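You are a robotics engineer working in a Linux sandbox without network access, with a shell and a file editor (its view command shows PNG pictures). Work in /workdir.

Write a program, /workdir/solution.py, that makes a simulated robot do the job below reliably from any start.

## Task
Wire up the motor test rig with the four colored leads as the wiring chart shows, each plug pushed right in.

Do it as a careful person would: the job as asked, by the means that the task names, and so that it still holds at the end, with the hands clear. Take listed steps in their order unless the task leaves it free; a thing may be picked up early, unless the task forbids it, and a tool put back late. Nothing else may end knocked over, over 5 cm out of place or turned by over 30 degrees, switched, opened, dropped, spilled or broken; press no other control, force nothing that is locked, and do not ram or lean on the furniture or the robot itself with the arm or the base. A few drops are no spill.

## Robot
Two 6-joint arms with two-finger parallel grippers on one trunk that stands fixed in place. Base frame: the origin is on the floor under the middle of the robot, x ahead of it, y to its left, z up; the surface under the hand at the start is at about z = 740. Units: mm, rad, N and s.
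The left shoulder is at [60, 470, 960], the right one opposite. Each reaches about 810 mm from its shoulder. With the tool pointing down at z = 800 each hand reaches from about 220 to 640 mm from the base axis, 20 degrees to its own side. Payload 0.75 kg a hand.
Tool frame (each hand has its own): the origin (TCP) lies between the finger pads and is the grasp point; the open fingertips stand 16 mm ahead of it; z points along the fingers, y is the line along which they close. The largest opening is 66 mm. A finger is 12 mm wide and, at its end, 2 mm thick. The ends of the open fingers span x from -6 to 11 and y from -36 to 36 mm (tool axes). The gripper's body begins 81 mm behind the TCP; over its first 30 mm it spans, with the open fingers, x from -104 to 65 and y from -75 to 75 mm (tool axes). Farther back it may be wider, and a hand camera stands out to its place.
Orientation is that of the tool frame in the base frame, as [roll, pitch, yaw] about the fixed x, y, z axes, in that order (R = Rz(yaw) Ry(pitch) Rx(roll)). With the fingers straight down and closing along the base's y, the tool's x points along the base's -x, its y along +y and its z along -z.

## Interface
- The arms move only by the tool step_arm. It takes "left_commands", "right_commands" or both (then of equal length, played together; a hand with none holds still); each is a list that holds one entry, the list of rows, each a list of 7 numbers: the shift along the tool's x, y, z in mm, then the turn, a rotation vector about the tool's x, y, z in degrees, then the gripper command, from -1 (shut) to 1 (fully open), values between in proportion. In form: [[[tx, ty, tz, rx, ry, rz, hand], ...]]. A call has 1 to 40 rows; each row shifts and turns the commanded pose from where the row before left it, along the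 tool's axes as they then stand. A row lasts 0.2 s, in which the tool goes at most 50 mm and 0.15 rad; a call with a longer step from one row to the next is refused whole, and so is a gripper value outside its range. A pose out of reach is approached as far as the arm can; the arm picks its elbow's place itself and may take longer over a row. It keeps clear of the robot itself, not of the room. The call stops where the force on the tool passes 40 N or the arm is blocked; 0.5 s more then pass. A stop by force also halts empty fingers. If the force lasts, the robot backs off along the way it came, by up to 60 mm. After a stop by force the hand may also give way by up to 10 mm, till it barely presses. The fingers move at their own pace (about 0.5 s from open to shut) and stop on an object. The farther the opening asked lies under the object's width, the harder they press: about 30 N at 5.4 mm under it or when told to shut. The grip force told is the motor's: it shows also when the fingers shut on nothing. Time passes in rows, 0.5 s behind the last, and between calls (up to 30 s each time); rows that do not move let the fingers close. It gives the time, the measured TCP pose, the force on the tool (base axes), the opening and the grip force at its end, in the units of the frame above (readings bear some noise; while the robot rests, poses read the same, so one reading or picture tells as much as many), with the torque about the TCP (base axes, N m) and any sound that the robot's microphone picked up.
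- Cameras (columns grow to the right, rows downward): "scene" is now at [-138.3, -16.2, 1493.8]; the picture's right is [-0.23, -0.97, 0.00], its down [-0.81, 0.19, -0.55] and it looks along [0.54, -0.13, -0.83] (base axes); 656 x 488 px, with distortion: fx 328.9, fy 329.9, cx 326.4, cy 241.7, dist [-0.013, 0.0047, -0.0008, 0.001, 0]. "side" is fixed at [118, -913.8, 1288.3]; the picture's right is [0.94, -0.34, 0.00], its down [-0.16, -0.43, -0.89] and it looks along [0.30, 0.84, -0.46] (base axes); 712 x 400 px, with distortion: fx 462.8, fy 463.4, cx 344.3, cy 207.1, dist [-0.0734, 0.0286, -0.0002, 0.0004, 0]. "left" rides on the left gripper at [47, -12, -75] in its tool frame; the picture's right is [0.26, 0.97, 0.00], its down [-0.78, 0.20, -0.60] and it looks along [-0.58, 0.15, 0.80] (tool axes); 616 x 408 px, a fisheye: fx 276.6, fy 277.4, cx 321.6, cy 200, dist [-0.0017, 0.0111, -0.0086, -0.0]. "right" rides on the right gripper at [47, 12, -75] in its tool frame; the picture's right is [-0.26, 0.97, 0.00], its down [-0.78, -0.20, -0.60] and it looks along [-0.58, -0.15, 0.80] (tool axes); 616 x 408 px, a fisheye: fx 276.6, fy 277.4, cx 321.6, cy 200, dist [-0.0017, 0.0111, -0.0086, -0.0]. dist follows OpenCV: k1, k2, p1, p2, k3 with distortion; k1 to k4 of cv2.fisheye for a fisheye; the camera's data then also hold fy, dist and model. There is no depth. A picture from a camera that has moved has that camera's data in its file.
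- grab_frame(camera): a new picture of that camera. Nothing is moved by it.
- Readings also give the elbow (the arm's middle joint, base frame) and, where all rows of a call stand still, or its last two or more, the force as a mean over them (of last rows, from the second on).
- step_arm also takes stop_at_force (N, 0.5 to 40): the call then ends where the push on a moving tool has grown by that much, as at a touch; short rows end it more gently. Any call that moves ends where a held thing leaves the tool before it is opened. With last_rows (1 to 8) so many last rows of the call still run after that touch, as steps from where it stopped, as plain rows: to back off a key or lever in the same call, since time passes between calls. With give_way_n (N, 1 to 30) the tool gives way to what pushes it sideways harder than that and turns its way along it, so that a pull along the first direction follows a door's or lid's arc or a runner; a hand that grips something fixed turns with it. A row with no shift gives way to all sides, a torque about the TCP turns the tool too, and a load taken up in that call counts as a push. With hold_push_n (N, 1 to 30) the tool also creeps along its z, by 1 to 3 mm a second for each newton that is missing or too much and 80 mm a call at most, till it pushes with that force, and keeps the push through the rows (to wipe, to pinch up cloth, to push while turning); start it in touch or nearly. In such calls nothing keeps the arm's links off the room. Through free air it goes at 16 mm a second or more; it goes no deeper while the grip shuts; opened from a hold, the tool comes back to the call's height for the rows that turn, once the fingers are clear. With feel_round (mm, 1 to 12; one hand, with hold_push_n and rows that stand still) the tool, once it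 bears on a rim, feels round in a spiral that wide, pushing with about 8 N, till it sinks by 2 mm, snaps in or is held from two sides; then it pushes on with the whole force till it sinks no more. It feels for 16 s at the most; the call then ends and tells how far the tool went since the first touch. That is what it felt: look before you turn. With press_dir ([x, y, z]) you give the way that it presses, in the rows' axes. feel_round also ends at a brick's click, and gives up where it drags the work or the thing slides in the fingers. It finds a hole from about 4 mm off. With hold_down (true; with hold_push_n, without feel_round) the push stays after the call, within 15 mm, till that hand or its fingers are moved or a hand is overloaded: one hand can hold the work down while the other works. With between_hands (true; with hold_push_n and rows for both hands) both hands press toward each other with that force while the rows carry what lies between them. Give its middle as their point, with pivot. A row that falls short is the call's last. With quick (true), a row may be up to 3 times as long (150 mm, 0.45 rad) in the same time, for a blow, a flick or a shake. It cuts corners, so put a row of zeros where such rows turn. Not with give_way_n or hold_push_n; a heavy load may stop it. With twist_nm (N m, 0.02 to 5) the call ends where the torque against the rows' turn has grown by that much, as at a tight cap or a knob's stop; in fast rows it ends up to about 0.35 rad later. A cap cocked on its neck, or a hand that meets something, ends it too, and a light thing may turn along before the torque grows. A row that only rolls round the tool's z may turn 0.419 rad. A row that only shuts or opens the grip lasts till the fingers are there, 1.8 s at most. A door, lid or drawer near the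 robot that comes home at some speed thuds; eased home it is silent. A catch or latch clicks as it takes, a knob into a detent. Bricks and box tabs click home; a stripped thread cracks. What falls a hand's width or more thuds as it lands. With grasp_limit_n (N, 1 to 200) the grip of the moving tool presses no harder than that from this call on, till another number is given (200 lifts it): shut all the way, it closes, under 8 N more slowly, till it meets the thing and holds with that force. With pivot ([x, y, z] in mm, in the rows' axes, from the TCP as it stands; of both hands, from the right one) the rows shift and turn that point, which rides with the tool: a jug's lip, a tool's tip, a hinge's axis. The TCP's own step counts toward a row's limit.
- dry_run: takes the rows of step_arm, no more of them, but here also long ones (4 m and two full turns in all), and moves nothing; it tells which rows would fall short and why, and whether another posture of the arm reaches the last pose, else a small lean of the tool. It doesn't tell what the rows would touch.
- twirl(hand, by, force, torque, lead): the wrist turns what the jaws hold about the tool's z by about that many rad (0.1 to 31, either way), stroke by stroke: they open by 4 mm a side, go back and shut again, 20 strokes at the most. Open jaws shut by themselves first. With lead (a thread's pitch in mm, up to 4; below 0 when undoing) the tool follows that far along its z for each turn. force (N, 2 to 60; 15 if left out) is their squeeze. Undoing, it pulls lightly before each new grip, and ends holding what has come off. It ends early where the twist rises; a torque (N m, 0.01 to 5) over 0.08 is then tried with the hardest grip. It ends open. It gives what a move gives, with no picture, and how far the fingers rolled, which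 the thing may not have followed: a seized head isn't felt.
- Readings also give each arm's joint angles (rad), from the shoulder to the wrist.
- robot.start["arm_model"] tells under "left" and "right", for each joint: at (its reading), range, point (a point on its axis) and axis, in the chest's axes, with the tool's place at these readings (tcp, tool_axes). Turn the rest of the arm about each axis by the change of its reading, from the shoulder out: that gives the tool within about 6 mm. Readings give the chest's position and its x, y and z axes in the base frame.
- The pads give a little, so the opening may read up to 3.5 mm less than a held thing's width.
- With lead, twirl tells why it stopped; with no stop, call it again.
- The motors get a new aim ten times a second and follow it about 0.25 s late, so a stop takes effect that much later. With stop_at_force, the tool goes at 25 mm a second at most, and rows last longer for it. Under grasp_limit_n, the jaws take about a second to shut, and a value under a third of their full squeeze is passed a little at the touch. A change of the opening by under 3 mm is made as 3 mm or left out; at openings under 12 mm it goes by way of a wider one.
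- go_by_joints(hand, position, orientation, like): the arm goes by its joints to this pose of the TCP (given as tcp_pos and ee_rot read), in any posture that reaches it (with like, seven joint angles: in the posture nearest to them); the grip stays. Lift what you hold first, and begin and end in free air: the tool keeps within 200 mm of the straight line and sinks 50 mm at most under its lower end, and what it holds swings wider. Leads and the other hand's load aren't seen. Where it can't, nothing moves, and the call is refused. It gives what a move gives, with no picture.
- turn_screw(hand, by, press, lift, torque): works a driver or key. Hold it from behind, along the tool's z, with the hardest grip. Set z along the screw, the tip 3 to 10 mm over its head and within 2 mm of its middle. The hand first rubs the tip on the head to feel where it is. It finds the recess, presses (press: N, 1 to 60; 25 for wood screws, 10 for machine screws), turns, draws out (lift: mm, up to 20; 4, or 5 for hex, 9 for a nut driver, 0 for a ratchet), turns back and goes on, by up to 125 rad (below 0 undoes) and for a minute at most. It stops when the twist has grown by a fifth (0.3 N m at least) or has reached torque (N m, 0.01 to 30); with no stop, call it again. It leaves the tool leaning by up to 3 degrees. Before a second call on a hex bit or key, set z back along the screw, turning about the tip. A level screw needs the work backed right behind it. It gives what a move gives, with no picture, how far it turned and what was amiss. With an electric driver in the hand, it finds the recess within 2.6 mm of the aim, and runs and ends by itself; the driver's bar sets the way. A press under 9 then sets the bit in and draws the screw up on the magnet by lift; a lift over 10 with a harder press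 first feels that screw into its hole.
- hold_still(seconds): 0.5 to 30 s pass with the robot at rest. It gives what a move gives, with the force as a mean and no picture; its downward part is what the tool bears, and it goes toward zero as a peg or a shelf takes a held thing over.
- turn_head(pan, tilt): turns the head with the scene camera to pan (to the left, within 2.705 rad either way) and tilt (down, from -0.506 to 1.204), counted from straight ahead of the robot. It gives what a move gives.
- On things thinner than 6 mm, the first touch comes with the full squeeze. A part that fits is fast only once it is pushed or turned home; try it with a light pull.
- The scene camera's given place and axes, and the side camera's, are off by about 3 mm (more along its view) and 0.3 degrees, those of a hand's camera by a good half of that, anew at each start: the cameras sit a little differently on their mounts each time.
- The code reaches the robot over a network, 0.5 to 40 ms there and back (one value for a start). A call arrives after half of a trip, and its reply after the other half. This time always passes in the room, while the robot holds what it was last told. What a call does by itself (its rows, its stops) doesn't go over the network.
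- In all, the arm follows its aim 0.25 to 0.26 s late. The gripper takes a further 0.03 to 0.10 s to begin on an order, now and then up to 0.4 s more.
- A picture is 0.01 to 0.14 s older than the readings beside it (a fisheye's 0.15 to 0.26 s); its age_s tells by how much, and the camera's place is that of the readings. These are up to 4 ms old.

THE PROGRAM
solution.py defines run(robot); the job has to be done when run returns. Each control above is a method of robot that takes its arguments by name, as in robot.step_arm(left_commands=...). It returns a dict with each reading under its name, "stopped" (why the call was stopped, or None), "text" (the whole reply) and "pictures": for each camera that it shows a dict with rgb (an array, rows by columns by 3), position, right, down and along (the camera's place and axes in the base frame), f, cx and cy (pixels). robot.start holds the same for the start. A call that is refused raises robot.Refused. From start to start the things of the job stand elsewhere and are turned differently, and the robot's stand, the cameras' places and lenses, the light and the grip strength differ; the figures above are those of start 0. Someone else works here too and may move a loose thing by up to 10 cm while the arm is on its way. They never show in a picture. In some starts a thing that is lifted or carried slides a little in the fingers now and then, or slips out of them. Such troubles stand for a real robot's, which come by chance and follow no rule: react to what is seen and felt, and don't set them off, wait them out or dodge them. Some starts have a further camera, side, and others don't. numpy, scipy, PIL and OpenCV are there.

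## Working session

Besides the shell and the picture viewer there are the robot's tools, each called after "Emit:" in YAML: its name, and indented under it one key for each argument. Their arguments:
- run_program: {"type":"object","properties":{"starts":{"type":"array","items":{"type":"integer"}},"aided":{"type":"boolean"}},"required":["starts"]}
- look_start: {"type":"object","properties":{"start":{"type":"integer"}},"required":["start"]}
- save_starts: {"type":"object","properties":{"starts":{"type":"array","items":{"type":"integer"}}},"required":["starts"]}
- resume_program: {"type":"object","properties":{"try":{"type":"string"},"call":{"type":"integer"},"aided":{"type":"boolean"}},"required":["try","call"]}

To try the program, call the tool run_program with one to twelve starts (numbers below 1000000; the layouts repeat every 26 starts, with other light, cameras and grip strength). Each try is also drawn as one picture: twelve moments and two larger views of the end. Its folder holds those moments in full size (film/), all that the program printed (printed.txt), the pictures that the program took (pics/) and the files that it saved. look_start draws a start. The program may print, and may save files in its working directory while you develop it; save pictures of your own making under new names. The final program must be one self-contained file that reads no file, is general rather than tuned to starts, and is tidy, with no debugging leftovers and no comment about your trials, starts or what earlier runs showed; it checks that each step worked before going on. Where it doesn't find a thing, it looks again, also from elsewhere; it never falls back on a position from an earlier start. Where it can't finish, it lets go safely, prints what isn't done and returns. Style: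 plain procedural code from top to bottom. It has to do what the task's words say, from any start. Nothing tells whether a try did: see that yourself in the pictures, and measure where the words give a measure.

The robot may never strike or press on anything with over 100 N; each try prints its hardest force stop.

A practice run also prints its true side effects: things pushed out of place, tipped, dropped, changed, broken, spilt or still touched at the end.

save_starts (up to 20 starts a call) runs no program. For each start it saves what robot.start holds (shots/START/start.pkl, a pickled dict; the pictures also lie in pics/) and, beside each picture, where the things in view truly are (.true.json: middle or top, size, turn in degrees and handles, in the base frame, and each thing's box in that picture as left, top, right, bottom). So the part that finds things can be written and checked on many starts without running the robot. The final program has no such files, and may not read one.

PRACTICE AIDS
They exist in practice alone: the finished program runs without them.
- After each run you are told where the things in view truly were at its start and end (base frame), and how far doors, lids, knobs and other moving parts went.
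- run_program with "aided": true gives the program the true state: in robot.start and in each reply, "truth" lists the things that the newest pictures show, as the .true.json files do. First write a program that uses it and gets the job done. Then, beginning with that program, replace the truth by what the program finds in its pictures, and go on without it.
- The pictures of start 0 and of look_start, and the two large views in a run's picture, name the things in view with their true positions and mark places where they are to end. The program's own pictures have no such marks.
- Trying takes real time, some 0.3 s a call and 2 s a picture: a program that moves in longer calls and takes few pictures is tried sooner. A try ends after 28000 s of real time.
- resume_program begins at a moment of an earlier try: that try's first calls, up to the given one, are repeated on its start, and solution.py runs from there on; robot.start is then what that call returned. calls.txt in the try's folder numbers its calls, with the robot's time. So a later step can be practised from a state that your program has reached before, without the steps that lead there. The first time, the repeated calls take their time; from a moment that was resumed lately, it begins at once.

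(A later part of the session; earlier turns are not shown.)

```bash
cd /workdir && cat src/c_see.py
```

```text
# ---------------------------------------------------------------- pictures

def look(bot, camera):
    """A picture taken at rest, with the camera's pose and the part that no finger hides."""
    note(bot, bot.robot.hold_still(seconds=0.5))
    picture = bot.robot.grab_frame(camera=camera)['pictures'][camera]
    LOG.append(dict(camera=camera, picture=picture, reply={k: v for k, v in bot.reply.items() if k not in ('pictures', 'text')}, tag=TAG[0], mount=bot.arms[camera].camera if camera in HANDS else None))  #D
    return make_view(bot, camera, picture)


def make_view(bot, camera, picture):
    u, _, v = np.linalg.svd(np.array([picture['right'], picture['down'], picture['along']]).T)
    view = dict(picture, R=u @ v, p=np.array(picture['position'], float),
                image=picture['rgb'].astype(np.float32))
    view['clear'] = np.pad(np.ones(np.array(view['image'].shape[:2]) - 6, np.float32), 3)
    if camera in HANDS:
        rows, columns = np.indices(view['clear'].shape)
        view['clear'][np.hypot(columns - view['cx'], rows - view['cy']) > 295] = 0
        view['tool'] = p, R = measured(bot, camera)
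        mount = bot.arms[camera].camera
        if mount:
            view['p'], view['R'] = p + R @ mount[0], R @ mount[1]
        for side in (1, -1):
            hide(view, p + finger_points(bot.reply[camera + '_opening'], side) @ R.T)
    return view


def hide(view, points):
    """Leaves out of the picture what a thing with these corners hides."""
    cv2.fillConvexPoly(view['clear'], cv2.convexHull(np.round(project(view, points)).astype(np.int32)), 0)


def project(view, points):
    x, y, z = np.moveaxis((points - view['p']) @ view['R'], -1, 0)
    k = view['dist']
    if view['model'] == 'fisheye':
        r = np.hypot(x, y) + 1e-9
        angle = np.arctan2(r, z)
        t = np.minimum(angle * angle, 2)
        scale = angle * (1 + t * (k[0] + t * (k[1] + t * (k[2] + t * k[3])))) / r
        u, v = x * scale, y * scale
    else:
        a, b = x / z, y / z
        r = a * a + b * b
        scale = 1 + r * (k[0] + r * (k[1] + r * k[4]))
        u = a * scale + 2 * k[2] * a * b + k[3] * (r + 2 * a * a)
        v = b * scale + k[2] * (r + 2 * b * b) + 2 * k[3] * a * b
    return np.stack([view['f'] * u + view['cx'], view['fy'] * v + view['cy']], -1)


def sample(image, pixels, mode=cv2.INTER_LINEAR):
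    pixels = pixels.astype(np.float32)
    return cv2.remap(image, pixels[..., 0], pixels[..., 1], mode, borderMode=cv2.BORDER_REPLICATE)


# An outline is an array with a row for each point on it: the point, the edge's direction,
# the outward direction and the tint of the inside.

def line(a, b, outward, tint, step=4.0):
    a, b = np.array(a, float), np.array(b, float)
    n = int(np.linalg.norm(b - a) / step) + 1
    return np.hstack([np.linspace(a, b, n), np.tile(np.r_[unit(b - a), outward, tint], (n, 1))])


def ring(middle, radius, tint, n):
    angle = np.arange(n) * 2 * np.pi / n
    outward = np.stack([0 * angle, np.cos(angle), np.sin(angle)], 1)
    return np.hstack([middle + radius * outward, np.cross([1, 0, 0], outward), outward,
                      np.tile(tint, (n, 1))])


def outline_pixels(view, outline, p, R):
    points = outline[:, :3] @ R.T + p
    pixels = project(view, points)
    along = unit(project(view, points + outline[:, 3:6] @ R.T) - pixels)
    normal = np.stack([-along[:, 1], along[:, 0]], 1)
    outward = project(view, points + outline[:, 6:9] @ R.T) - pixels
    return pixels, normal * np.sign(np.sum(normal * outward, 1))[:, None]


def best_shift(view, outline, p, R, shifts, blur, soft, masked=True):
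    """The shift with which the outline meets the picture's edges best: score and new place."""
    if blur not in view:
        image = cv2.GaussianBlur(view['image'], (0, 0), blur)
        view[blur] = [cv2.Sobel(image, -1, dx, 1 - dx, scale=blur / 8) for dx in (1, 0)]
    normal = outline_pixels(view, outline, p, R)[1]
    pixels = project(view, (outline[:, :3] @ R.T + p)[:, None] + shifts)
    a, b = (np.einsum('ijk,ik->ij', sample(slope, pixels), outline[:, 9:]) for slope in view[blur])
    match = -(a * normal[:, :1] + b * normal[:, 1:]) / np.sqrt(a * a + b * b + soft ** 2)
    scores = np.mean(match * sample(view['clear'], pixels) if masked else match, 0)
    return scores.max(), p + shifts[np.argmax(scores)]


def edge_offsets(view, outline, pixels, normal, reach):
    """For each point of the outline, the way to the nearest strong edge and a weight for it."""
    way = np.arange(-reach - 3, reach + 3.01, 0.25)
    strip = sample(view['image'], pixels[:, None] + way[:, None] * normal[:, None], cv2.INTER_CUBIC)
    profile = np.einsum('ijk,ik->ij', strip, outline[:, 9:])
    fall, way = -4 * gaussian_filter1d(profile, 3, axis=1, order=1)[:, 12:-12], way[12:-12]
    rows, last = np.arange(len(fall)), len(way) - 1
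    k = np.argmax(fall * np.exp(-0.5 * (way / reach) ** 2), 1)
    for _ in range(4):
        k = np.clip(k, 1, last - 1)
        k = k + np.argmax([fall[rows, k + d] for d in (-1, 0, 1)], 0) - 1
    found = (k > 0) & (k < last)
    k = np.clip(k, 1, last - 1)
    a, b, c = (fall[rows, k + d] for d in (-1, 0, 1))
    peak = np.clip(0.5 * (a - c) / np.minimum(a - 2 * b + c, -1e-6), -1, 1)
    return way[k] + 0.25 * peak, found * ramp(b, 1, 3)


def fit_outline(view, outline, place, sigma, reaches, masked=True):
    """Moves an outline onto the picture's edges.

    place(x) gives the pose for the free values x, which are expected within sigma of zero.
    Returns the pose and the share of the visible outline that lies on an edge.
    """
    sigma = np.array(sigma, float)
    x = np.zeros(len(sigma))

    def miss(x):
        p, R = place(x)
        return np.sum((project(view, outline[:, :3] @ R.T + p) - goal) * normal, 1)

    for reach in reaches:
        pixels, normal = outline_pixels(view, outline, *place(x))
        offsets, weight = edge_offsets(view, outline, pixels, normal, reach)
        seen = sample(view['clear'], pixels[None])[0] if masked else np.ones(len(pixels))
        goal = pixels + offsets[:, None] * normal
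        for _ in range(4):
            r = miss(x)
            slopes = np.stack([(miss(x + d) - r) * 1e3 for d in np.diag(sigma * 1e-3)], 1)
            w = seen * weight / (1 + (4 * r / reach) ** 2) ** 2
            x -= sigma * np.linalg.solve(slopes.T @ (slopes * w[:, None]) + np.eye(len(x)),
                                         slopes.T @ (w * r) + x / sigma)
    view.setdefault('dbg', []).append(dict(u=pixels, w0=seen * weight, r=miss(x)))  #D
    return (*place(x), np.sum(seen * weight * (np.abs(miss(x)) < 1)) / max(seen.sum(), len(seen) / 3))


def camera_mount(bot, hand, picture):
    """The pose of a hand's camera in the tool's frame, measured on the open fingers."""
    view = make_view(bot, hand, picture)
    tcp, T = view['tool']
    pad = np.array([0, bot.reply[hand + '_opening'] / 2, 0])
    outline = np.vstack([line((a + pad) * side, (b + pad) * side, outward * side, -BRIGHT, 1.2)
                         for a, b, outward in FINGER_EDGES for side in ([1, 1, 1], [1, -1, 1])])
    fits = []
    for depth in (-4, 0, 4):
        shifts = grid(range(-6, 7), range(-6, 7), [depth]) @ view['R'].T
        start = best_shift(view, outline, tcp, T, shifts, 2.0, 6, masked=False)[1]
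        fits.append(fit_outline(view, outline, lambda x: (start + T @ x, T), [3, 3, 3], [5, 3, 2, 1.5], masked=False))
    p, _, share = max(fits, key=lambda fit: fit[2])
    print('mount', hand, (view['p'] - p) @ T, round(share, 2))  #D
    return (view['p'] - (p if share > 0.6 else tcp)) @ T, T.T @ view['R']


# ---------------------------------------------------------------- boxes and sockets

def box_outline(name, with_lid=False):
    box = BOXES[name]
    half, foot, top = box['half'] - 6, box['foot'], box['top']
    parts = [ring((0, y, SOCKET_HEIGHT), radius, tint, 24) for y, radius, tint in box['sockets'].values()]
    parts += [line((0, -half, foot), (0, half, foot), -UP, -np.array([0, 0.6, 0.4])),
              line((0, -half, top), (0, half, top), UP, -BRIGHT)]
    if name == 'supply':   # its display
        parts += [line((0, -10, 76.1), (0, 51, 76.1), -UP, -BRIGHT),
                  line((0, -10, 101.5), (0, 51, 101.5), UP, -BRIGHT),
                  line((0, 54.1, 80), (0, 54.1, 98), (0, 1, 0), -BRIGHT),
                  line((0, -13.7, 80), (0, -13.7, 98), (0, -1, 0), -BRIGHT)]
    if with_lid:
        tint = np.array([0.5, 0, -0.5] if name == 'motor' else [0.4, -0.1, 0.5])
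        parts += [line((6, side * box['half'], top), (BOX_DEPTH - 6, side * box['half'], top),
                       (0, side, 0), tint) for side in (1, -1)]
    return np.vstack(parts)


def box_from_above(view, name, known=None):
    """Finds a box in the head camera's picture, near its known pose or on the whole table."""
    outline = box_outline(name, with_lid=True)
    if known:
        middle, headings = known[0], [heading_of(known[1])]
        shifts = grid(range(-12, 13, 3), range(-12, 13, 3), [0])
    else:
        middle, headings = np.array([520, 0, TABLE]), np.radians(range(-50, 51, 10))
        shifts = grid(range(-180, 181, 4), range(-480, 481, 4), [0])
    found = [(*best_shift(view, outline[::3], middle, rot_z(a), shifts, 1.2, 4), a) for a in headings]
    _, p, heading = max(found, key=lambda f: f[0])
    return fit_outline(view, outline, lambda x: (p + [x[0], x[1], 0], rot_z(heading + x[2])),
                       [10, 10, 0.2], [4, 3, 2, 1.5, 1.5])


def box_from_hand(view, name, p, R):
    """Finds a box's face in a hand camera's picture, near the given pose."""
    outline = box_outline(name)
    shifts = grid(range(-18, 19, 6), range(-24, 25, 2), range(-24, 25, 2)) @ R.T
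    p = best_shift(view, outline, p, R, shifts, 2.0, 2)[1]
    middle = SOCKET_HEIGHT * UP

    def place(x):
        Q = rot(x[3:]) @ R
        return p + (R - Q) @ middle + x[:3], Q

    return fit_outline(view, outline, place, [15, 15, 15, 0.06, 0.06, 0.06], [8, 6, 4, 3, 2, 1.5, 1.5])


def socket_from_hand(view, socket, p, R, plug, span):
    """Finds a socket beyond a plug, within span of p; the box's edges tell its distance."""
    for xs, half in (((-PLUG_FRONT, PLUG_FRONT), PLUG_HALF), ((PLUG_FRONT, PLUG_FRONT + PIN - 1), 1.9)):
        hide(view, plug[0] + grid(xs, (-half, half), (-half, half)) @ plug[1].T)
    _, radius, tint = BOXES[socket[0]]['sockets'][socket[1]]
    disc = np.vstack([ring(np.zeros(3), radius, 2 * tint, 48), ring(np.zeros(3), 2.2, -BRIGHT, 20)])
    across = np.arange(-span, span + 0.1, 0.5)
    p = best_shift(view, disc, p, R, grid([0], across, across) @ R.T, 1.0, 4, masked=False)[1]
    top = BOXES[socket[0]]['top'] - SOCKET_HEIGHT
    face = box_outline(socket[0]) - np.r_[socket_offset(socket), np.zeros(9)]
    face = np.vstack([disc, face[np.linalg.norm(face[:, :3], axis=1) > 12],
                      line((0, -12, top), (0, 12, top), UP, -BRIGHT, 1)])
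    sight = np.outer(np.arange(-1.5 * span, 1.5 * span + 0.1), unit(p - view['p']))
    p = best_shift(view, face, p, R, sight, 1.5, 3)[1]
    p, R, _ = fit_outline(view, face, lambda x: (p + x[:3], rot(x[3:]) @ R),
                          [4, 4, 4, 0.015, 0.015, 0.015], [5, 4, 3, 2, 1.5, 1.5])
    return fit_outline(view, disc, lambda x: (p + R[:, 1:] @ x, R), [1, 1], [3, 2, 1.5, 1.5])


# ---------------------------------------------------------------- plugs

def top_view(view, xs, ys, height):
    """The picture laid on a level plane: the places, their colours and which of them are seen."""
    places = np.stack(np.meshgrid(xs, ys, [height], indexing='ij'), -1)[:, :, 0]
    pixels = project(view, places)
    colours = sample(view['image'], pixels, cv2.INTER_CUBIC).clip(0, 255)
    return places, colours, sample(view['clear'], pixels) > 0.5


def colour_maps(colours, seen, step):
    """How much each place looks like each colour of lead, and like the green mat."""
    green = seen & (colours[..., 1] > 1.04 * colours[..., 0]) & (colours[..., 1] > 0.9 * colours[..., 2])
    green &= colours[..., 1] > 50
    mat = np.median(colours[green], 0) if green.sum() > 50 else np.array([130, 165, 140.0])
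    r, g, b = np.moveaxis(np.log((colours + 10) / (mat + 10)), -1, 0).astype(np.float32)
    maps = {'red': ramp(r - np.maximum(g, b), 0.3, 1.0) * ramp(g - b, 0.5, 0.25),
            'yellow': ramp(g - b, 0.15, 0.65) * ramp(r - b, 0.3, 0.7),
            'blue': ramp(b - np.maximum(r, g), 0.15, 0.6) * ramp(b - r, 0.35, 0.8)}
    light = np.maximum(np.maximum(r, g), b)
    disc = cv2.getStructuringElement(cv2.MORPH_ELLIPSE, (int(22 / step) | 1,) * 2)
    dip = cv2.morphologyEx(light, cv2.MORPH_BLACKHAT, disc)
    coloured = np.max(list(maps.values()), 0)
    maps['black'] = ramp(dip, 0.2, 0.7) * ramp(light, -0.3, -0.6) * ramp(coloured, 0.6, 0.2)
    maps['mat'] = (np.hypot(r - g, b - g) < 0.1) & (light > -0.7)
    return {name: (m * seen).astype(np.float32) for name, m in maps.items()}


def plug_kernel(heading, step):
    """A filter for a plug's body with the cable behind it and nothing beside or before it."""
    x, y = np.meshgrid(*[np.arange(-int(44 / step), int(44 / step) + 1) * step] * 2, indexing='ij')
    along = x * np.cos(heading) + y * np.sin(heading)
    aside = np.abs(y * np.cos(heading) - x * np.sin(heading))
    kernel = 0
    for weight, back, front, near, far in ((1, -14, 14, -9, 5.5), (-0.5, -22, 20, 9, 13), (-0.4, 19, 30, -9, 6),
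                                           (0.3, -36, -17, -9, 2.5), (-0.2, -40, -22, 5, 9)):
        patch = (ramp(np.minimum(along - back, front - along), -step / 2, step / 2)
                 * ramp(np.minimum(aside - near, far - aside), -step / 2, step / 2))
        kernel = kernel + weight * patch / patch.sum()
    return kernel.astype(np.float32)


def plug_spots(places, likeness, step, count, penalty=0):
    """The best places for a plug in a colour map: score, place and heading."""
    headings = np.radians(range(-180, 180, 10))
    scores = np.array([cv2.filter2D(likeness, -1, plug_kernel(a, step), borderType=cv2.BORDER_CONSTANT)
                       for a in headings])
    best, spots = scores.max(0) - penalty, []
    for _ in range(count):
        i, j = np.unravel_index(np.argmax(best), best.shape)
        heading = headings[np.argmax(scores[:, i, j])]
        spots.append(SimpleNamespace(score=best[i, j], p=places[i, j], heading=heading))
        local = (places - places[i, j]) @ rot_z(heading)
        best[(np.abs(local[..., 0] + 8) < 38) & (np.abs(local[..., 1]) < 10)] = -9
    return spots


def plug_outline(eye, colour, held=False, with_pin=True):
    """A plug's outline in its own frame, as seen from an eye above it."""
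    tint, axes, rounding = TINT[colour], np.eye(3), 1.4
    core = np.array([PLUG_FRONT, 5.3, 5.3]) - rounding

    def edge(axis, signs, start, end):
        corner = core * signs
        out = unit(np.cross(axes[axis], eye - corner))
        out *= np.sign(out @ signs)
        middle = corner + rounding * out
        return line(middle + start * axes[axis], middle + end * axes[axis], out, tint, 0.9)

    near = 1 if eye[1] > 0 else -1
    low = -1 if abs(eye[1]) > PLUG_HALF else 1
    parts = [edge(0, (0, -near, 1), 1, 12.5), edge(0, (0, near, 1 if held else low), 1, 12.5),
             edge(1, (1, 0, -1 if eye[0] > PLUG_FRONT else 1), -3.3, 3.3)]
    if eye[0] < -PLUG_FRONT:
        parts += [edge(2, (-1, -near, 0), -1, 3), edge(0, (0, near, low), -13, -10)]
    if held:
        parts += [parts[2], edge(1, (-1, 0, -1), 2.5 * near, 3.9 * near)] * 2
    aside, ahead = unit(np.cross(axes[0], eye)), axes[0]
    for out in (aside, -aside):
        parts.append(line(-20 * ahead + 3.3 * out, -25 * ahead + 2.6 * out, out, tint, 1))
    if with_pin:
        hidden = 4 * max(25 - eye[0], 1) / np.hypot(eye[1], eye[2])
        for out in (aside, -aside):
            parts.append(line(min(17 + hidden, 27) * ahead + 1.95 * out, 30 * ahead + 1.95 * out, out, -BRIGHT, 1))
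        end = (PLUG_FRONT + PIN - 1.9) * ahead
        onward = unit(np.cross(aside, eye - end))
        onward *= np.sign(onward[0])
        for a in np.linspace(-0.7, 0.7, 7):
            out = onward * np.cos(a) + aside * np.sin(a)
            parts.append([np.r_[end + 1.9 * out, aside * np.cos(a) - onward * np.sin(a), out, -BRIGHT]])
    return np.vstack(parts)


def plug_on_table(view, colour, expected, span):
    """Finds the loose plug of this colour that best suits the expected one; None if there is none."""
    near, steps = expected.p, np.arange(-span - 40, span + 40, 1.0)
    places, colours, seen = top_view(view, near[0] + steps, near[1] + steps, near[2])
    distance = np.linalg.norm(places - near, axis=-1)
    found = []
    for spot in plug_spots(places, colour_maps(colours, seen, 1.0)[colour], 1.0, 2, 0.3 * distance / span):
        sight = (spot.p - view['p']) / (spot.p - view['p'])[2]
        for heading in (spot.heading, spot.heading + np.pi):
            outline = plug_outline((view['p'] - spot.p) @ rot_z(heading), colour)

            def place(x):
                return spot.p + [x[0], x[1], 0] + x[2] * sight, rot_z(heading + x[3]) @ rot([x[4], x[5], 0])

            p, R, share = fit_outline(view, outline, place, [5, 5, span / 5, 0.2, 0.05, 0.03], [6, 4, 3, 2, 2, 1.5])
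            merit = spot.score + share + 0.1 * np.cos(heading - expected.heading) - 0.1 * (heading != spot.heading)
            if spot.score > 0.45 and share > 0.4:
                found.append(SimpleNamespace(p=p, heading=heading_of(R), sight=sight, merit=merit, share=share))
    print('   table', colour, ['%s %.0f m%.2f s%.2f' % (f.p, np.degrees(f.heading), f.merit, f.share) for f in found])  #D
    return max(found, key=lambda plug: plug.merit, default=None)


def plug_in_hand(view, colour, held):
    """The held plug's pose in the tool's frame, how well it is seen and by how many pixels its rear has moved."""
    tcp, T = view['tool']
    last, found = tcp + T @ held[0], []
    for pitch in np.radians(range(-20, 13, 4)):
        R = T @ held[1] @ rot_y(pitch)
        outline = plug_outline((view['p'] - last) @ R, colour, held=True, with_pin=False)
        shifts = grid(np.arange(-7, 7.1, 0.5), np.arange(-2, 2.1, 0.5), [0]) @ R.T
        score, p = best_shift(view, outline, last, R, shifts, 1.0, 2, masked=False)
        found.append((score - 0.1 * abs(pitch), p, R, outline))
    _, p, R, outline = max(found, key=lambda f: f[0])
    p, R, share = fit_outline(view, outline, lambda x: (p + R @ x[:3], R @ rot(x[3:])),
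                              [2, 2, 1, 0.02, 0.08, 0.015], [6, 4, 3, 2, 2], masked=False)
    rear_moved = np.linalg.norm(project(view, p - PLUG_FRONT * R[:, 0])
                                - project(view, last - PLUG_FRONT * T @ held[1][:, 0]))
    return ((p - tcp) @ T, T.T @ R), share, rear_moved


def gap_at_socket(view, colour, p, R):
    """How far a plug stands out of the socket at p, and how well it is seen."""
    seat = p - PLUG_FRONT * R[:, 0]
    found = []
    for roll in np.radians(range(-30, 31, 15)):
        Q = R @ rot([roll, 0, 0])
        outline = plug_outline((view['p'] - seat) @ Q, colour, with_pin=False)
        shifts = grid(np.arange(-18, 3, 0.5), [-1, 0, 1], [0]) @ R.T
        found.append((*best_shift(view, outline, seat, Q, shifts, 1.2, 2), Q, outline))
    _, start, Q, outline = max(found, key=lambda f: f[0])
    middle, _, share = fit_outline(view, outline, lambda x: (start + R[:, :2] @ x[:2], Q @ rot([x[2], 0, x[3]])),
                                   [3, 1, 0.1, 0.03], [3, 2, 1.5])
    return (seat - middle) @ R[:, 0], share


# ---------------------------------------------------------------- the chart

def read_chart(view, rig):
    """The two sockets of each colour of lead, or None if the picture doesn't show them."""
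    image = view['image']
    behind = project(view, rig.boxes['controller'][0] + [BOX_DEPTH, 0, 130])
    r, g, b = np.moveaxis(np.log(image + 10), -1, 0)
    orange = ((r - b > 0.7) & (r - g > 0.25) & (g - b > 0.15)).astype(np.uint8)
    orange[int(behind[1]):] = 0
    orange = cv2.morphologyEx(cv2.morphologyEx(orange, cv2.MORPH_CLOSE, np.ones((3, 3))),
                              cv2.MORPH_OPEN, np.ones((5, 5)))
    blocks = [s for s in cv2.connectedComponentsWithStats(orange)[2][1:] if s[2] > 12 and s[3] > 10]
    for left, top, wide, high, _ in sorted(blocks, key=lambda s: abs(s[0] - behind[0])):
        # The wires drop from the terminals, which stand in a row left of the orange block's end.
        first = max(int(left - 3.3 * wide), 0)
        strip = np.log(image[top + int(0.65 * high):top + int(1.7 * high), first:left + wide] + 10)
        r, g, b = np.moveaxis(strip - np.percentile(strip, 70, axis=(0, 1)), -1, 0).astype(np.float32)
        likeness = {'red': r - g - np.abs(g - b), 'blue': b - r, 'yellow': np.minimum(r, g) - b,
                    'black': -np.maximum(np.maximum(r, g), b)}
        ends = []
        for colour, m in likeness.items():
            m = np.minimum(m, cv2.morphologyEx(m, cv2.MORPH_TOPHAT, np.ones((1, int(wide / 5) | 1))))
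            upright = cv2.erode(cv2.dilate(m, np.ones((1, 2))), np.ones((int(0.4 * high), 1)), borderValue=0).max(0)
            for _ in range(2):
                column = int(np.argmax(upright))
                ends.append((column, colour, upright[column]))
                upright[max(column - 3, 0):column + 4] = 0
        ends.sort()
        print('   chart', [(c, n, round(float(s), 2)) for c, n, s in ends])  #D
        wiring = {colour: [s for s, end in zip(SOCKETS, ends) if end[1] == colour] for colour in TINT}
        spacing = np.diff([end[0] for end in ends]) / wide
        in_pairs = np.all(np.abs(spacing[::2] - 0.32) < 0.13) and spacing[3] < min(spacing[1], spacing[5])
        if in_pairs and min(end[2] for end in ends) > 0.12 and all(a[0] != b[0] for a, b in wiring.values()):
            return wiring
    return None
```

```bash
cd /workdir && sed -n 1,330p src/d_job.py
```

```text
# ---------------------------------------------------------------- overview

def survey(bot, rig):
    """Looks at the whole table with the hands out of the way; returns the view if it shows the rig."""
    for hand in HANDS:
        park(bot, rig, hand)
    pan = (0.0, 0.15, -0.15)[rig.searches % 3]
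    if pan != bot.pan:
        note(bot, bot.robot.turn_head(pan=pan, tilt=0.85))
        bot.pan = pan
    TAG[0] = ('survey', dict(rig.boxes), list(rig.filled))  #D
    view = look(bot, 'scene')
    boxes = {}
    for name in BOXES:
        p, R, share = box_from_above(view, name, rig.boxes.get(name))
        if name in rig.boxes and (share < 0.7 or np.linalg.norm(p - rig.boxes[name][0]) > 8):
            p, R, share = max((p, R, share), box_from_above(view, name), key=lambda found: found[2])
        if name not in rig.boxes or share < 0.7 or np.linalg.norm(p - rig.boxes[name][0]) > 3: print(' box', name, p, round(np.degrees(heading_of(R))), round(share, 2))  #D
        if share < 0.5:
            return None
        boxes[name] = p, R
    rig.boxes, rig.holds = boxes, {}
    for name, low, high in blocks_of(rig):
        hide(view, boxes[name][0] + grid(*zip(low, high)) @ boxes[name][1].T)
    places, colours, seen = top_view(view, np.arange(170, 640, 2.0), np.arange(-600, 600, 2.0), TABLE + PLUG_HALF)
    maps = colour_maps(colours, seen, 2.0)
    mat = cv2.morphologyEx(maps['mat'].astype(np.uint8), cv2.MORPH_OPEN, np.ones((9, 9)))
    _, labels, stats, _ = cv2.connectedComponentsWithStats(cv2.morphologyEx(mat, cv2.MORPH_CLOSE, np.ones((17, 17))))
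    if len(stats) < 2:
        return None
    hull = cv2.convexHull(cv2.findNonZero((labels == 1 + np.argmax(stats[1:, 4])).astype(np.uint8)))
    on_mat = cv2.fillConvexPoly(np.zeros_like(mat), hull, 1)
    # The lane is a strip of the mat that lies before the loops of the connected leads.
    lane = max(places[on_mat > 0][:, 0].min() + 50, boxes['controller'][0][0] - 215)
    rig.map = SimpleNamespace(places=places, likeness=maps, lane=lane,
                              off_mat=2 * cv2.distanceTransform(1 - on_mat, cv2.DIST_L2, 3),
                              clutter=np.max([maps[c] for c in TINT] + [~seen, on_mat == 0], 0))
    return view


def loose_plugs(rig, colour):
    """The likeliest loose plugs of a colour in the overview, without those looked for in vain."""
    penalty = 0.5 * ramp(rig.map.off_mat, 0, 30)
    for other, place in rig.in_vain:
        if other == colour:
            penalty = penalty + (np.linalg.norm(rig.map.places - place, axis=-1) < 25)
    spots = plug_spots(rig.map.places, rig.map.likeness[colour], 2.0, len(free_sockets(rig, colour)), penalty)
    return [spot for spot in spots if spot.score > 0.4]


def under_loop(rig, colour, places):
    """How surely, from 0 to 1, places on the table lie under a lead's loop once it is connected."""
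    (a, A), (b, B) = (socket_pose(rig, socket) for socket in rig.wiring[colour])
    span, offset = np.linalg.norm(b - a), places - (a + b) / 2
    inside = np.minimum(span / 2 - np.abs(offset @ unit(b - a)), 170 - 0.3 * span + offset @ unit(A[:, 0] + B[:, 0]))
    return ramp(inside, -35, -10)


def covered(rig, places):
    return sum(under_loop(rig, colour, places) for colour in rig.wiring if not free_sockets(rig, colour))


# ---------------------------------------------------------------- planning

def grasp_pose(plug, tilt, backward=False):
    """The hand's pose with the fingertips on the table, beside the middle of a plug's body."""
    R = tool_axes(plug.heading + np.pi * backward, tilt)
    return plug.p - rot_z(plug.heading) @ [-3 if backward else 9, 0, PLUG_HALF - 1] - R @ HEEL, R


def seat_pose(p, R, tilt, roll):
    """The hand's pose around a plug that is home in the socket at p."""
    T = R @ tool_axes(0, tilt, roll)
    return p - R @ rot([roll, 0, 0]) @ [PLUG_FRONT + 9, 0, PLUG_HALF] - T @ HEEL, T


def strain(arm, rig, poses):
    """A cost for passing close to limits or things; infinite where a pose can't be taken."""
    room = min(leeway(arm, *pose) for pose in poses)
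    if room < 0:
        return np.inf
    gap = min(clearance(rig, *pose) for pose in poses)
    return np.inf if gap < 3 else 3 * ramp(room, 0.25, 0) ** 2 + 8 * ramp(gap, 16, 3) ** 2


def grasp_strain(arm, rig, plug, tilt, backward=False):
    p, R = grasp_pose(plug, tilt, backward)
    return strain(arm, rig, [(p - back * R[:, 2], R) for back in (0, 50, HOVER)] + [(p + 50 * UP, R)])


def possible_holds(bot, rig, hand):
    """The poses in which a hand can press on the controller's heat sink or lid, with their costs."""
    foot, Q = rig.boxes['controller']
    arm, side, holds = bot.arms[hand], HANDS[hand], []
    points = np.vstack([HAND_POINTS[HAND_POINTS[:, 2] < -35], WRIST_POINTS])
    spots = np.vstack([grid([72, 92], [0, 25, 48], [BOXES['controller']['height']]),
                       grid([28], [25, 50, 72], [BOXES['controller']['top']])])
    for (x, y, z), heading, tilt, spin in itertools.product(spots, np.radians(range(-90, 16, 15)),
                                                            (0.3, 0.55, 0.75, 0.9, 1.0), (-0.8, -0.4, 0, 0.4, 0.8)):
        T = tool_axes(side * heading, tilt) @ rot_z(spin)
        p = foot + Q @ [x, side * y, z] - T @ [2.5, 0, 17]
        room = min(leeway(arm, p + height * UP, T) for height in (0, -20, 45))
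        gap = clearance(rig, p, T, points) if room > 0.08 else 0
        if gap > 10:
            cost = y / 60 + tilt + 0.3 * abs(spin) + 2 * ramp(room, 0.3, 0.08) ** 2 + 2 * ramp(gap, 30, 10) ** 2
            holds.append(SimpleNamespace(cost=cost, p=p, R=T, body=body_of(arm, p, T)[::2]))
    return sorted(holds, key=lambda hold: hold.cost)


def best_hold(bot, rig, hand, busy_pose):
    """The cost of the best hold that keeps clear of the other arm in its pose, and that hold."""
    if hand not in rig.holds:
        rig.holds[hand] = possible_holds(bot, rig, hand)
    busy, best = cKDTree(body_of(bot.arms[OTHER[hand]], *busy_pose)), (np.inf, None)
    for hold in rig.holds[hand]:
        if hold.cost >= best[0]:
            break
        gap = busy.query(hold.body, distance_upper_bound=75)[0].min()
        cost = hold.cost + 4 * ramp(gap, 75, 35) ** 2
        if gap > 35 and cost < best[0]:
            best = cost, hold
            hold.gap = gap  #D
    return best


def ways_to_plug_in(bot, rig, socket):
    """For each hand and tilt of the fingers that will do at a socket: the cost and the best roll."""
    p, R = socket_pose(rig, socket)
    ways = {}
    for hand, tilt in itertools.product(HANDS, (0.25, 0.35, 0.45, 0.55, 0.62)):
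        best = np.inf, 0
        for roll in (0, 0.15, -0.15, 0.3, -0.3, 0.45, -0.45):
            home, T = seat_pose(p, R, tilt, roll)
            poses = [(home - back * R[:, 0], T) for back in (0, 40, 88)] + [(p + R @ OVER_SOCKET, T)]
            cost = strain(bot.arms[hand], rig, poses) + 3 * abs(roll) + 6 * abs(tilt - 0.42)
            if socket[0] == 'controller' and cost < best[0]:
                # The controller is light: unheld, it gives way, above all to a push near its ends.
                unheld = 7 if abs(socket_offset(socket)[1]) > 50 else 3
                cost += min(0.4 * best_hold(bot, rig, OTHER[hand], (home, T))[0], unheld)
            best = min(best, (cost, roll))
        if best[0] < np.inf:
            ways[hand, tilt] = best
    return ways


def plan_direct(bot, rig, plug, socket, ways):
    """The easiest way to take a plug from where it lies right to a socket, if there is one."""
    moves = [SimpleNamespace(cost=cost + grasp_strain(bot.arms[hand], rig, plug, tilt), plug=plug, hand=hand,
                             tilt=tilt, backward=False, roll=roll, socket=socket, lay_at=None)
             for (hand, tilt), (cost, roll) in ways.items()]
    return min((move for move in moves if move.cost < np.inf), key=lambda move: move.cost, default=None)


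def plan_relay(bot, rig, plug, socket, ways, anchor):
    """The easiest way to lay a plug on a free place from which it can go right to a socket."""
    grasps = sorted((grasp_strain(bot.arms[hand], rig, plug, tilt, backward) + 2 * abs(tilt - 0.25) + backward,
                     hand, tilt, backward)
                    for hand, tilt, backward in itertools.product(HANDS, (0, 0.12, 0.25, 0.4, 0.55), (False, True)))
    grasps = [grasp for grasp in grasps if grasp[0] < np.inf][:4]
    places = rig.map.places[::10, ::10]
    way = sum(np.linalg.norm(places - end, axis=-1) for end in (plug.p, socket_pose(rig, socket)[0]))
    cost = 40 * cv2.blur(rig.map.clutter.astype(np.float32), (35, 35))[::10, ::10] + 4 * covered(rig, places)
    cost += way / 150 + np.abs(places[..., 1]) / 100
    if anchor is not None:
        cost += np.maximum(np.linalg.norm(places - anchor, axis=-1) - (LEAD - 75), 0) / 8
    best = None
    for k in np.argsort(cost, axis=None)[:300]:
        place, base = places.reshape(-1, 3)[k], cost.flat[k]
        if not grasps or best and base + grasps[0][0] + min(ways.values())[0] > best.total:
            break
        for heading in np.radians(range(-90, 91, 30)):
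            laid = SimpleNamespace(p=place, heading=heading)
            pulled = np.cos(heading - np.arctan2(*(place - (plug.p if anchor is None else anchor))[1::-1]))
            first, hand, tilt, backward = min(
                (grasp[0] + grasp_strain(bot.arms[grasp[1]], rig, laid, *grasp[2:]), *grasp[1:]) for grasp in grasps)
            total = base + first + 1 - pulled
            onward = total < (best.total if best else np.inf) and plan_direct(bot, rig, laid, socket, ways)
            if onward and (not best or total + onward.cost < best.total):
                best = SimpleNamespace(total=total + onward.cost, cost=first + onward.cost + 3.5, plug=plug,
                                       hand=hand, tilt=tilt, backward=backward, socket=socket, lay_at=laid)
    return best


def plan_move(bot, rig, colour, plugs, ways):
    """What to do next with a lead: a plug, the hand that takes it and where it goes."""
    taken = [socket_pose(rig, socket) for socket in rig.wiring[colour] if socket in rig.filled]
    anchor = taken[0][0] - 40 * taken[0][1][:, 0] if taken else None
    pairs = [(plug, socket) for plug in plugs for socket in ways if ways[socket]]
    direct = [plan_direct(bot, rig, plug, socket, ways[socket]) for plug, socket in pairs]

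    def burden(plug, socket):
        mishaps = sum(np.linalg.norm(place - plug.p) < 25 for place in rig.mishaps)
        return np.linalg.norm(plug.p - socket_pose(rig, socket)[0]) / 100 + 8 * covered(rig, plug.p) + 5 * mishaps

    def other_end(plug, socket):
        return sum(min(move.cost if move else 8, 8) + 0.8 * burden(*pair) for pair, move in zip(pairs, direct)
                   if pair[0] is not plug and pair[1] != socket)

    best, least = None, np.inf
    for (plug, socket), move in sorted(zip(pairs, direct), key=lambda entry: burden(*entry[0])):
        besides = burden(plug, socket) + other_end(plug, socket)
        relayed = min(ways[socket].values())[0] + 3.5
        if relayed < min(move.cost if move else np.inf, least - besides):
            relay = plan_relay(bot, rig, plug, socket, ways[socket], anchor)
            move = min(filter(None, (move, relay)), key=lambda option: option.cost, default=None)
        if move and move.cost + besides < least:
            best, least = move, move.cost + besides
    return best


def choose_lead(rig, loose):
    """The lead to go on with: one that lies near its sockets and whose loop will bury no loose plugs."""
    def cost(colour):
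        free, buried = free_sockets(rig, colour), 0
        for other in loose:
            if other != colour:
                under = under_loop(rig, colour, np.array([plug.p for plug in loose[other]]))
                buried += 10 * under.min() + under.max()
        way = np.mean([np.linalg.norm(plug.p - socket_pose(rig, s)[0]) for plug in loose[colour] for s in free])
        order = (buried - 2 if len(free) == 1 else min(buried, 4)) - 5 * (colour == rig.relayed)
        return order + way / 150 + 2 * rig.failures[colour]

    return min(loose, key=cost)


# ---------------------------------------------------------------- taking and laying down

def approach(bot, rig, colour, plugs, sockets):
    """Brings a hand over one of the plugs; returns the move that suits it as it is seen from there."""
    ways = {socket: ways_to_plug_in(bot, rig, socket) for socket in sockets}
    for _ in range(3):
        move = plan_move(bot, rig, colour, plugs, ways)
        if not move:
            return None
        print(' plan', move.hand, move.plug.p, round(np.degrees(move.plug.heading)), 'tilt', move.tilt, move.backward, move.socket[1], (move.lay_at.p, round(np.degrees(move.lay_at.heading))) if move.lay_at else move.roll, round(move.cost, 1))  #D
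        park(bot, rig, OTHER[move.hand])
        p, R = grasp_pose(move.plug, move.tilt, move.backward)
        bot.arms[move.hand].grip = OPEN / 33 - 1
        if not travel(bot, rig, move.hand, p - HOVER * R[:, 2], R):
            return None
        TAG[0] = ('hover', colour, move.plug)  #D
        seen = plug_on_table(look(bot, move.hand), colour, move.plug, 50)
        if not seen:
            rig.in_vain.append((colour, move.plug.p))
            return None
        as_planned = np.linalg.norm((seen.p - move.plug.p)[:2]) < 25 and abs(wrap(seen.heading - move.plug.heading)) < 0.35
        if as_planned and leeway(bot.arms[move.hand], *grasp_pose(seen, move.tilt, move.backward)) > -0.02:
            move.plug = seen
            return move
        seen.p[2] = TABLE + PLUG_HALF
        plugs = [seen]
    rig.mishaps.append(plugs[0].p)
    return None


def take(bot, colour, move):
    """Takes the plug under the hand and lifts it; returns its pose in the tool's frame, or None."""
    hand, plug = move.hand, move.plug
    for back in (55, 26):
        p, R = grasp_pose(plug, move.tilt, move.backward)
        if not settle(bot, hand, p - back * R[:, 2], R, 3):
            return None
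        TAG[0] = ('near', colour, plug)  #D
        seen = plug_on_table(look(bot, hand), colour, plug, 20)
        if not seen or abs(wrap(seen.heading - plug.heading)) > 0.4:
            return None
        plug = seen
    p, R = grasp_pose(plug, move.tilt, move.backward)
    if not touch_down(bot, hand, p, R, 8):
        return None
    # The table's height tells how far along the line of sight the plug lies.
    tcp, T = measured(bot, hand)
    height = (tcp + T @ HEEL)[2] + PLUG_HALF
    plug.p = np.r_[(plug.p + 0.6 * (height - plug.p[2]) * plug.sight)[:2], height]
    p, R = grasp_pose(plug, move.tilt, move.backward)
    if not (nudge(bot, hand, p + 6 * UP, R) and nudge(bot, hand, p + 3 * UP, R)
            and settle(bot, hand, p + 0.3 * UP, R, 1.5, 2) and set_fingers(bot, hand, 0)):
        return None
    touched = tcp  #D
    tcp, T = measured(bot, hand)
    print('   grip', bot.reply[hand + '_opening'], bot.reply[hand + '_gripper_force'], tcp - p, tcp - touched, force_on(bot, hand))  #D
    if abs(bot.reply[hand + '_opening'] - HELD) > 1.8 or not nudge(bot, hand, p + 50 * UP, R, free=False):
        return None
    return ((plug.p - tcp) @ T * [1, 0, 1], T.T @ rot_z(plug.heading)) if holds_plug(bot, hand) else None


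def let_go(bot, hand):
    """Opens the fingers and draws them clear of the plug."""
    p, R = measured(bot, hand)
    set_fingers(bot, hand, OPEN)
    return nudge(bot, hand, p + 15 * UP - 20 * R[:, 2], R, free=False)


def lay_down(bot, rig, move, place):
    p, R = grasp_pose(place, move.tilt, move.backward)
    done = travel(bot, rig, move.hand, p + 50 * UP, R) and touch_down(bot, move.hand, p, R, 7)
    done = done and nudge(bot, move.hand, measured(bot, move.hand)[0] + 2 * UP, R, free=False)
    return let_go(bot, move.hand) and done


def draw_along(bot, rig, move):
    """Carries the plug along the lane till the lead's other end lies free between the two groups of sockets."""
    middle = rig.boxes['controller'][0][1]
    y = middle + LEAD * np.sign(socket_pose(rig, move.socket)[0][1] - middle)
    for x, tilt in itertools.product(rig.map.lane + np.array([0, 30, 60]), (0.3, 0.15, 0)):
        pose = np.array([x, y, TABLE + 85]), tool_axes(0, tilt)
        if leeway(bot.arms[move.hand], *pose) > 0.1:
            return travel(bot, rig, move.hand, *pose)
    return True


# ---------------------------------------------------------------- plugging in

def find_socket(bot, rig, hand, socket, tilt, roll):
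    """Looks at the box from above its face; returns the view and the socket's pose as this hand sees it."""
    p, R = socket_pose(rig, socket)
    for aside in (0, 25 * HANDS[hand]):
        if not travel(bot, rig, hand, p + R @ (OVER_SOCKET + [0, aside, 0]), R @ tool_axes(0, tilt, roll)):
            return None
        TAG[0] = ('box', socket, rig.boxes[socket[0]])  #D
        view = look(bot, hand)
        foot, Q, share = box_from_hand(view, socket[0], *rig.boxes[socket[0]])
        print('   box', socket[1], (foot + Q @ socket_offset(socket) - p) @ R, np.degrees(rotvec(R.T @ Q)), round(share, 2))  #D
        if share > 0.5:
            return view, foot + Q @ socket_offset(socket), Q
    return None


def pin_place(bot, job):
```

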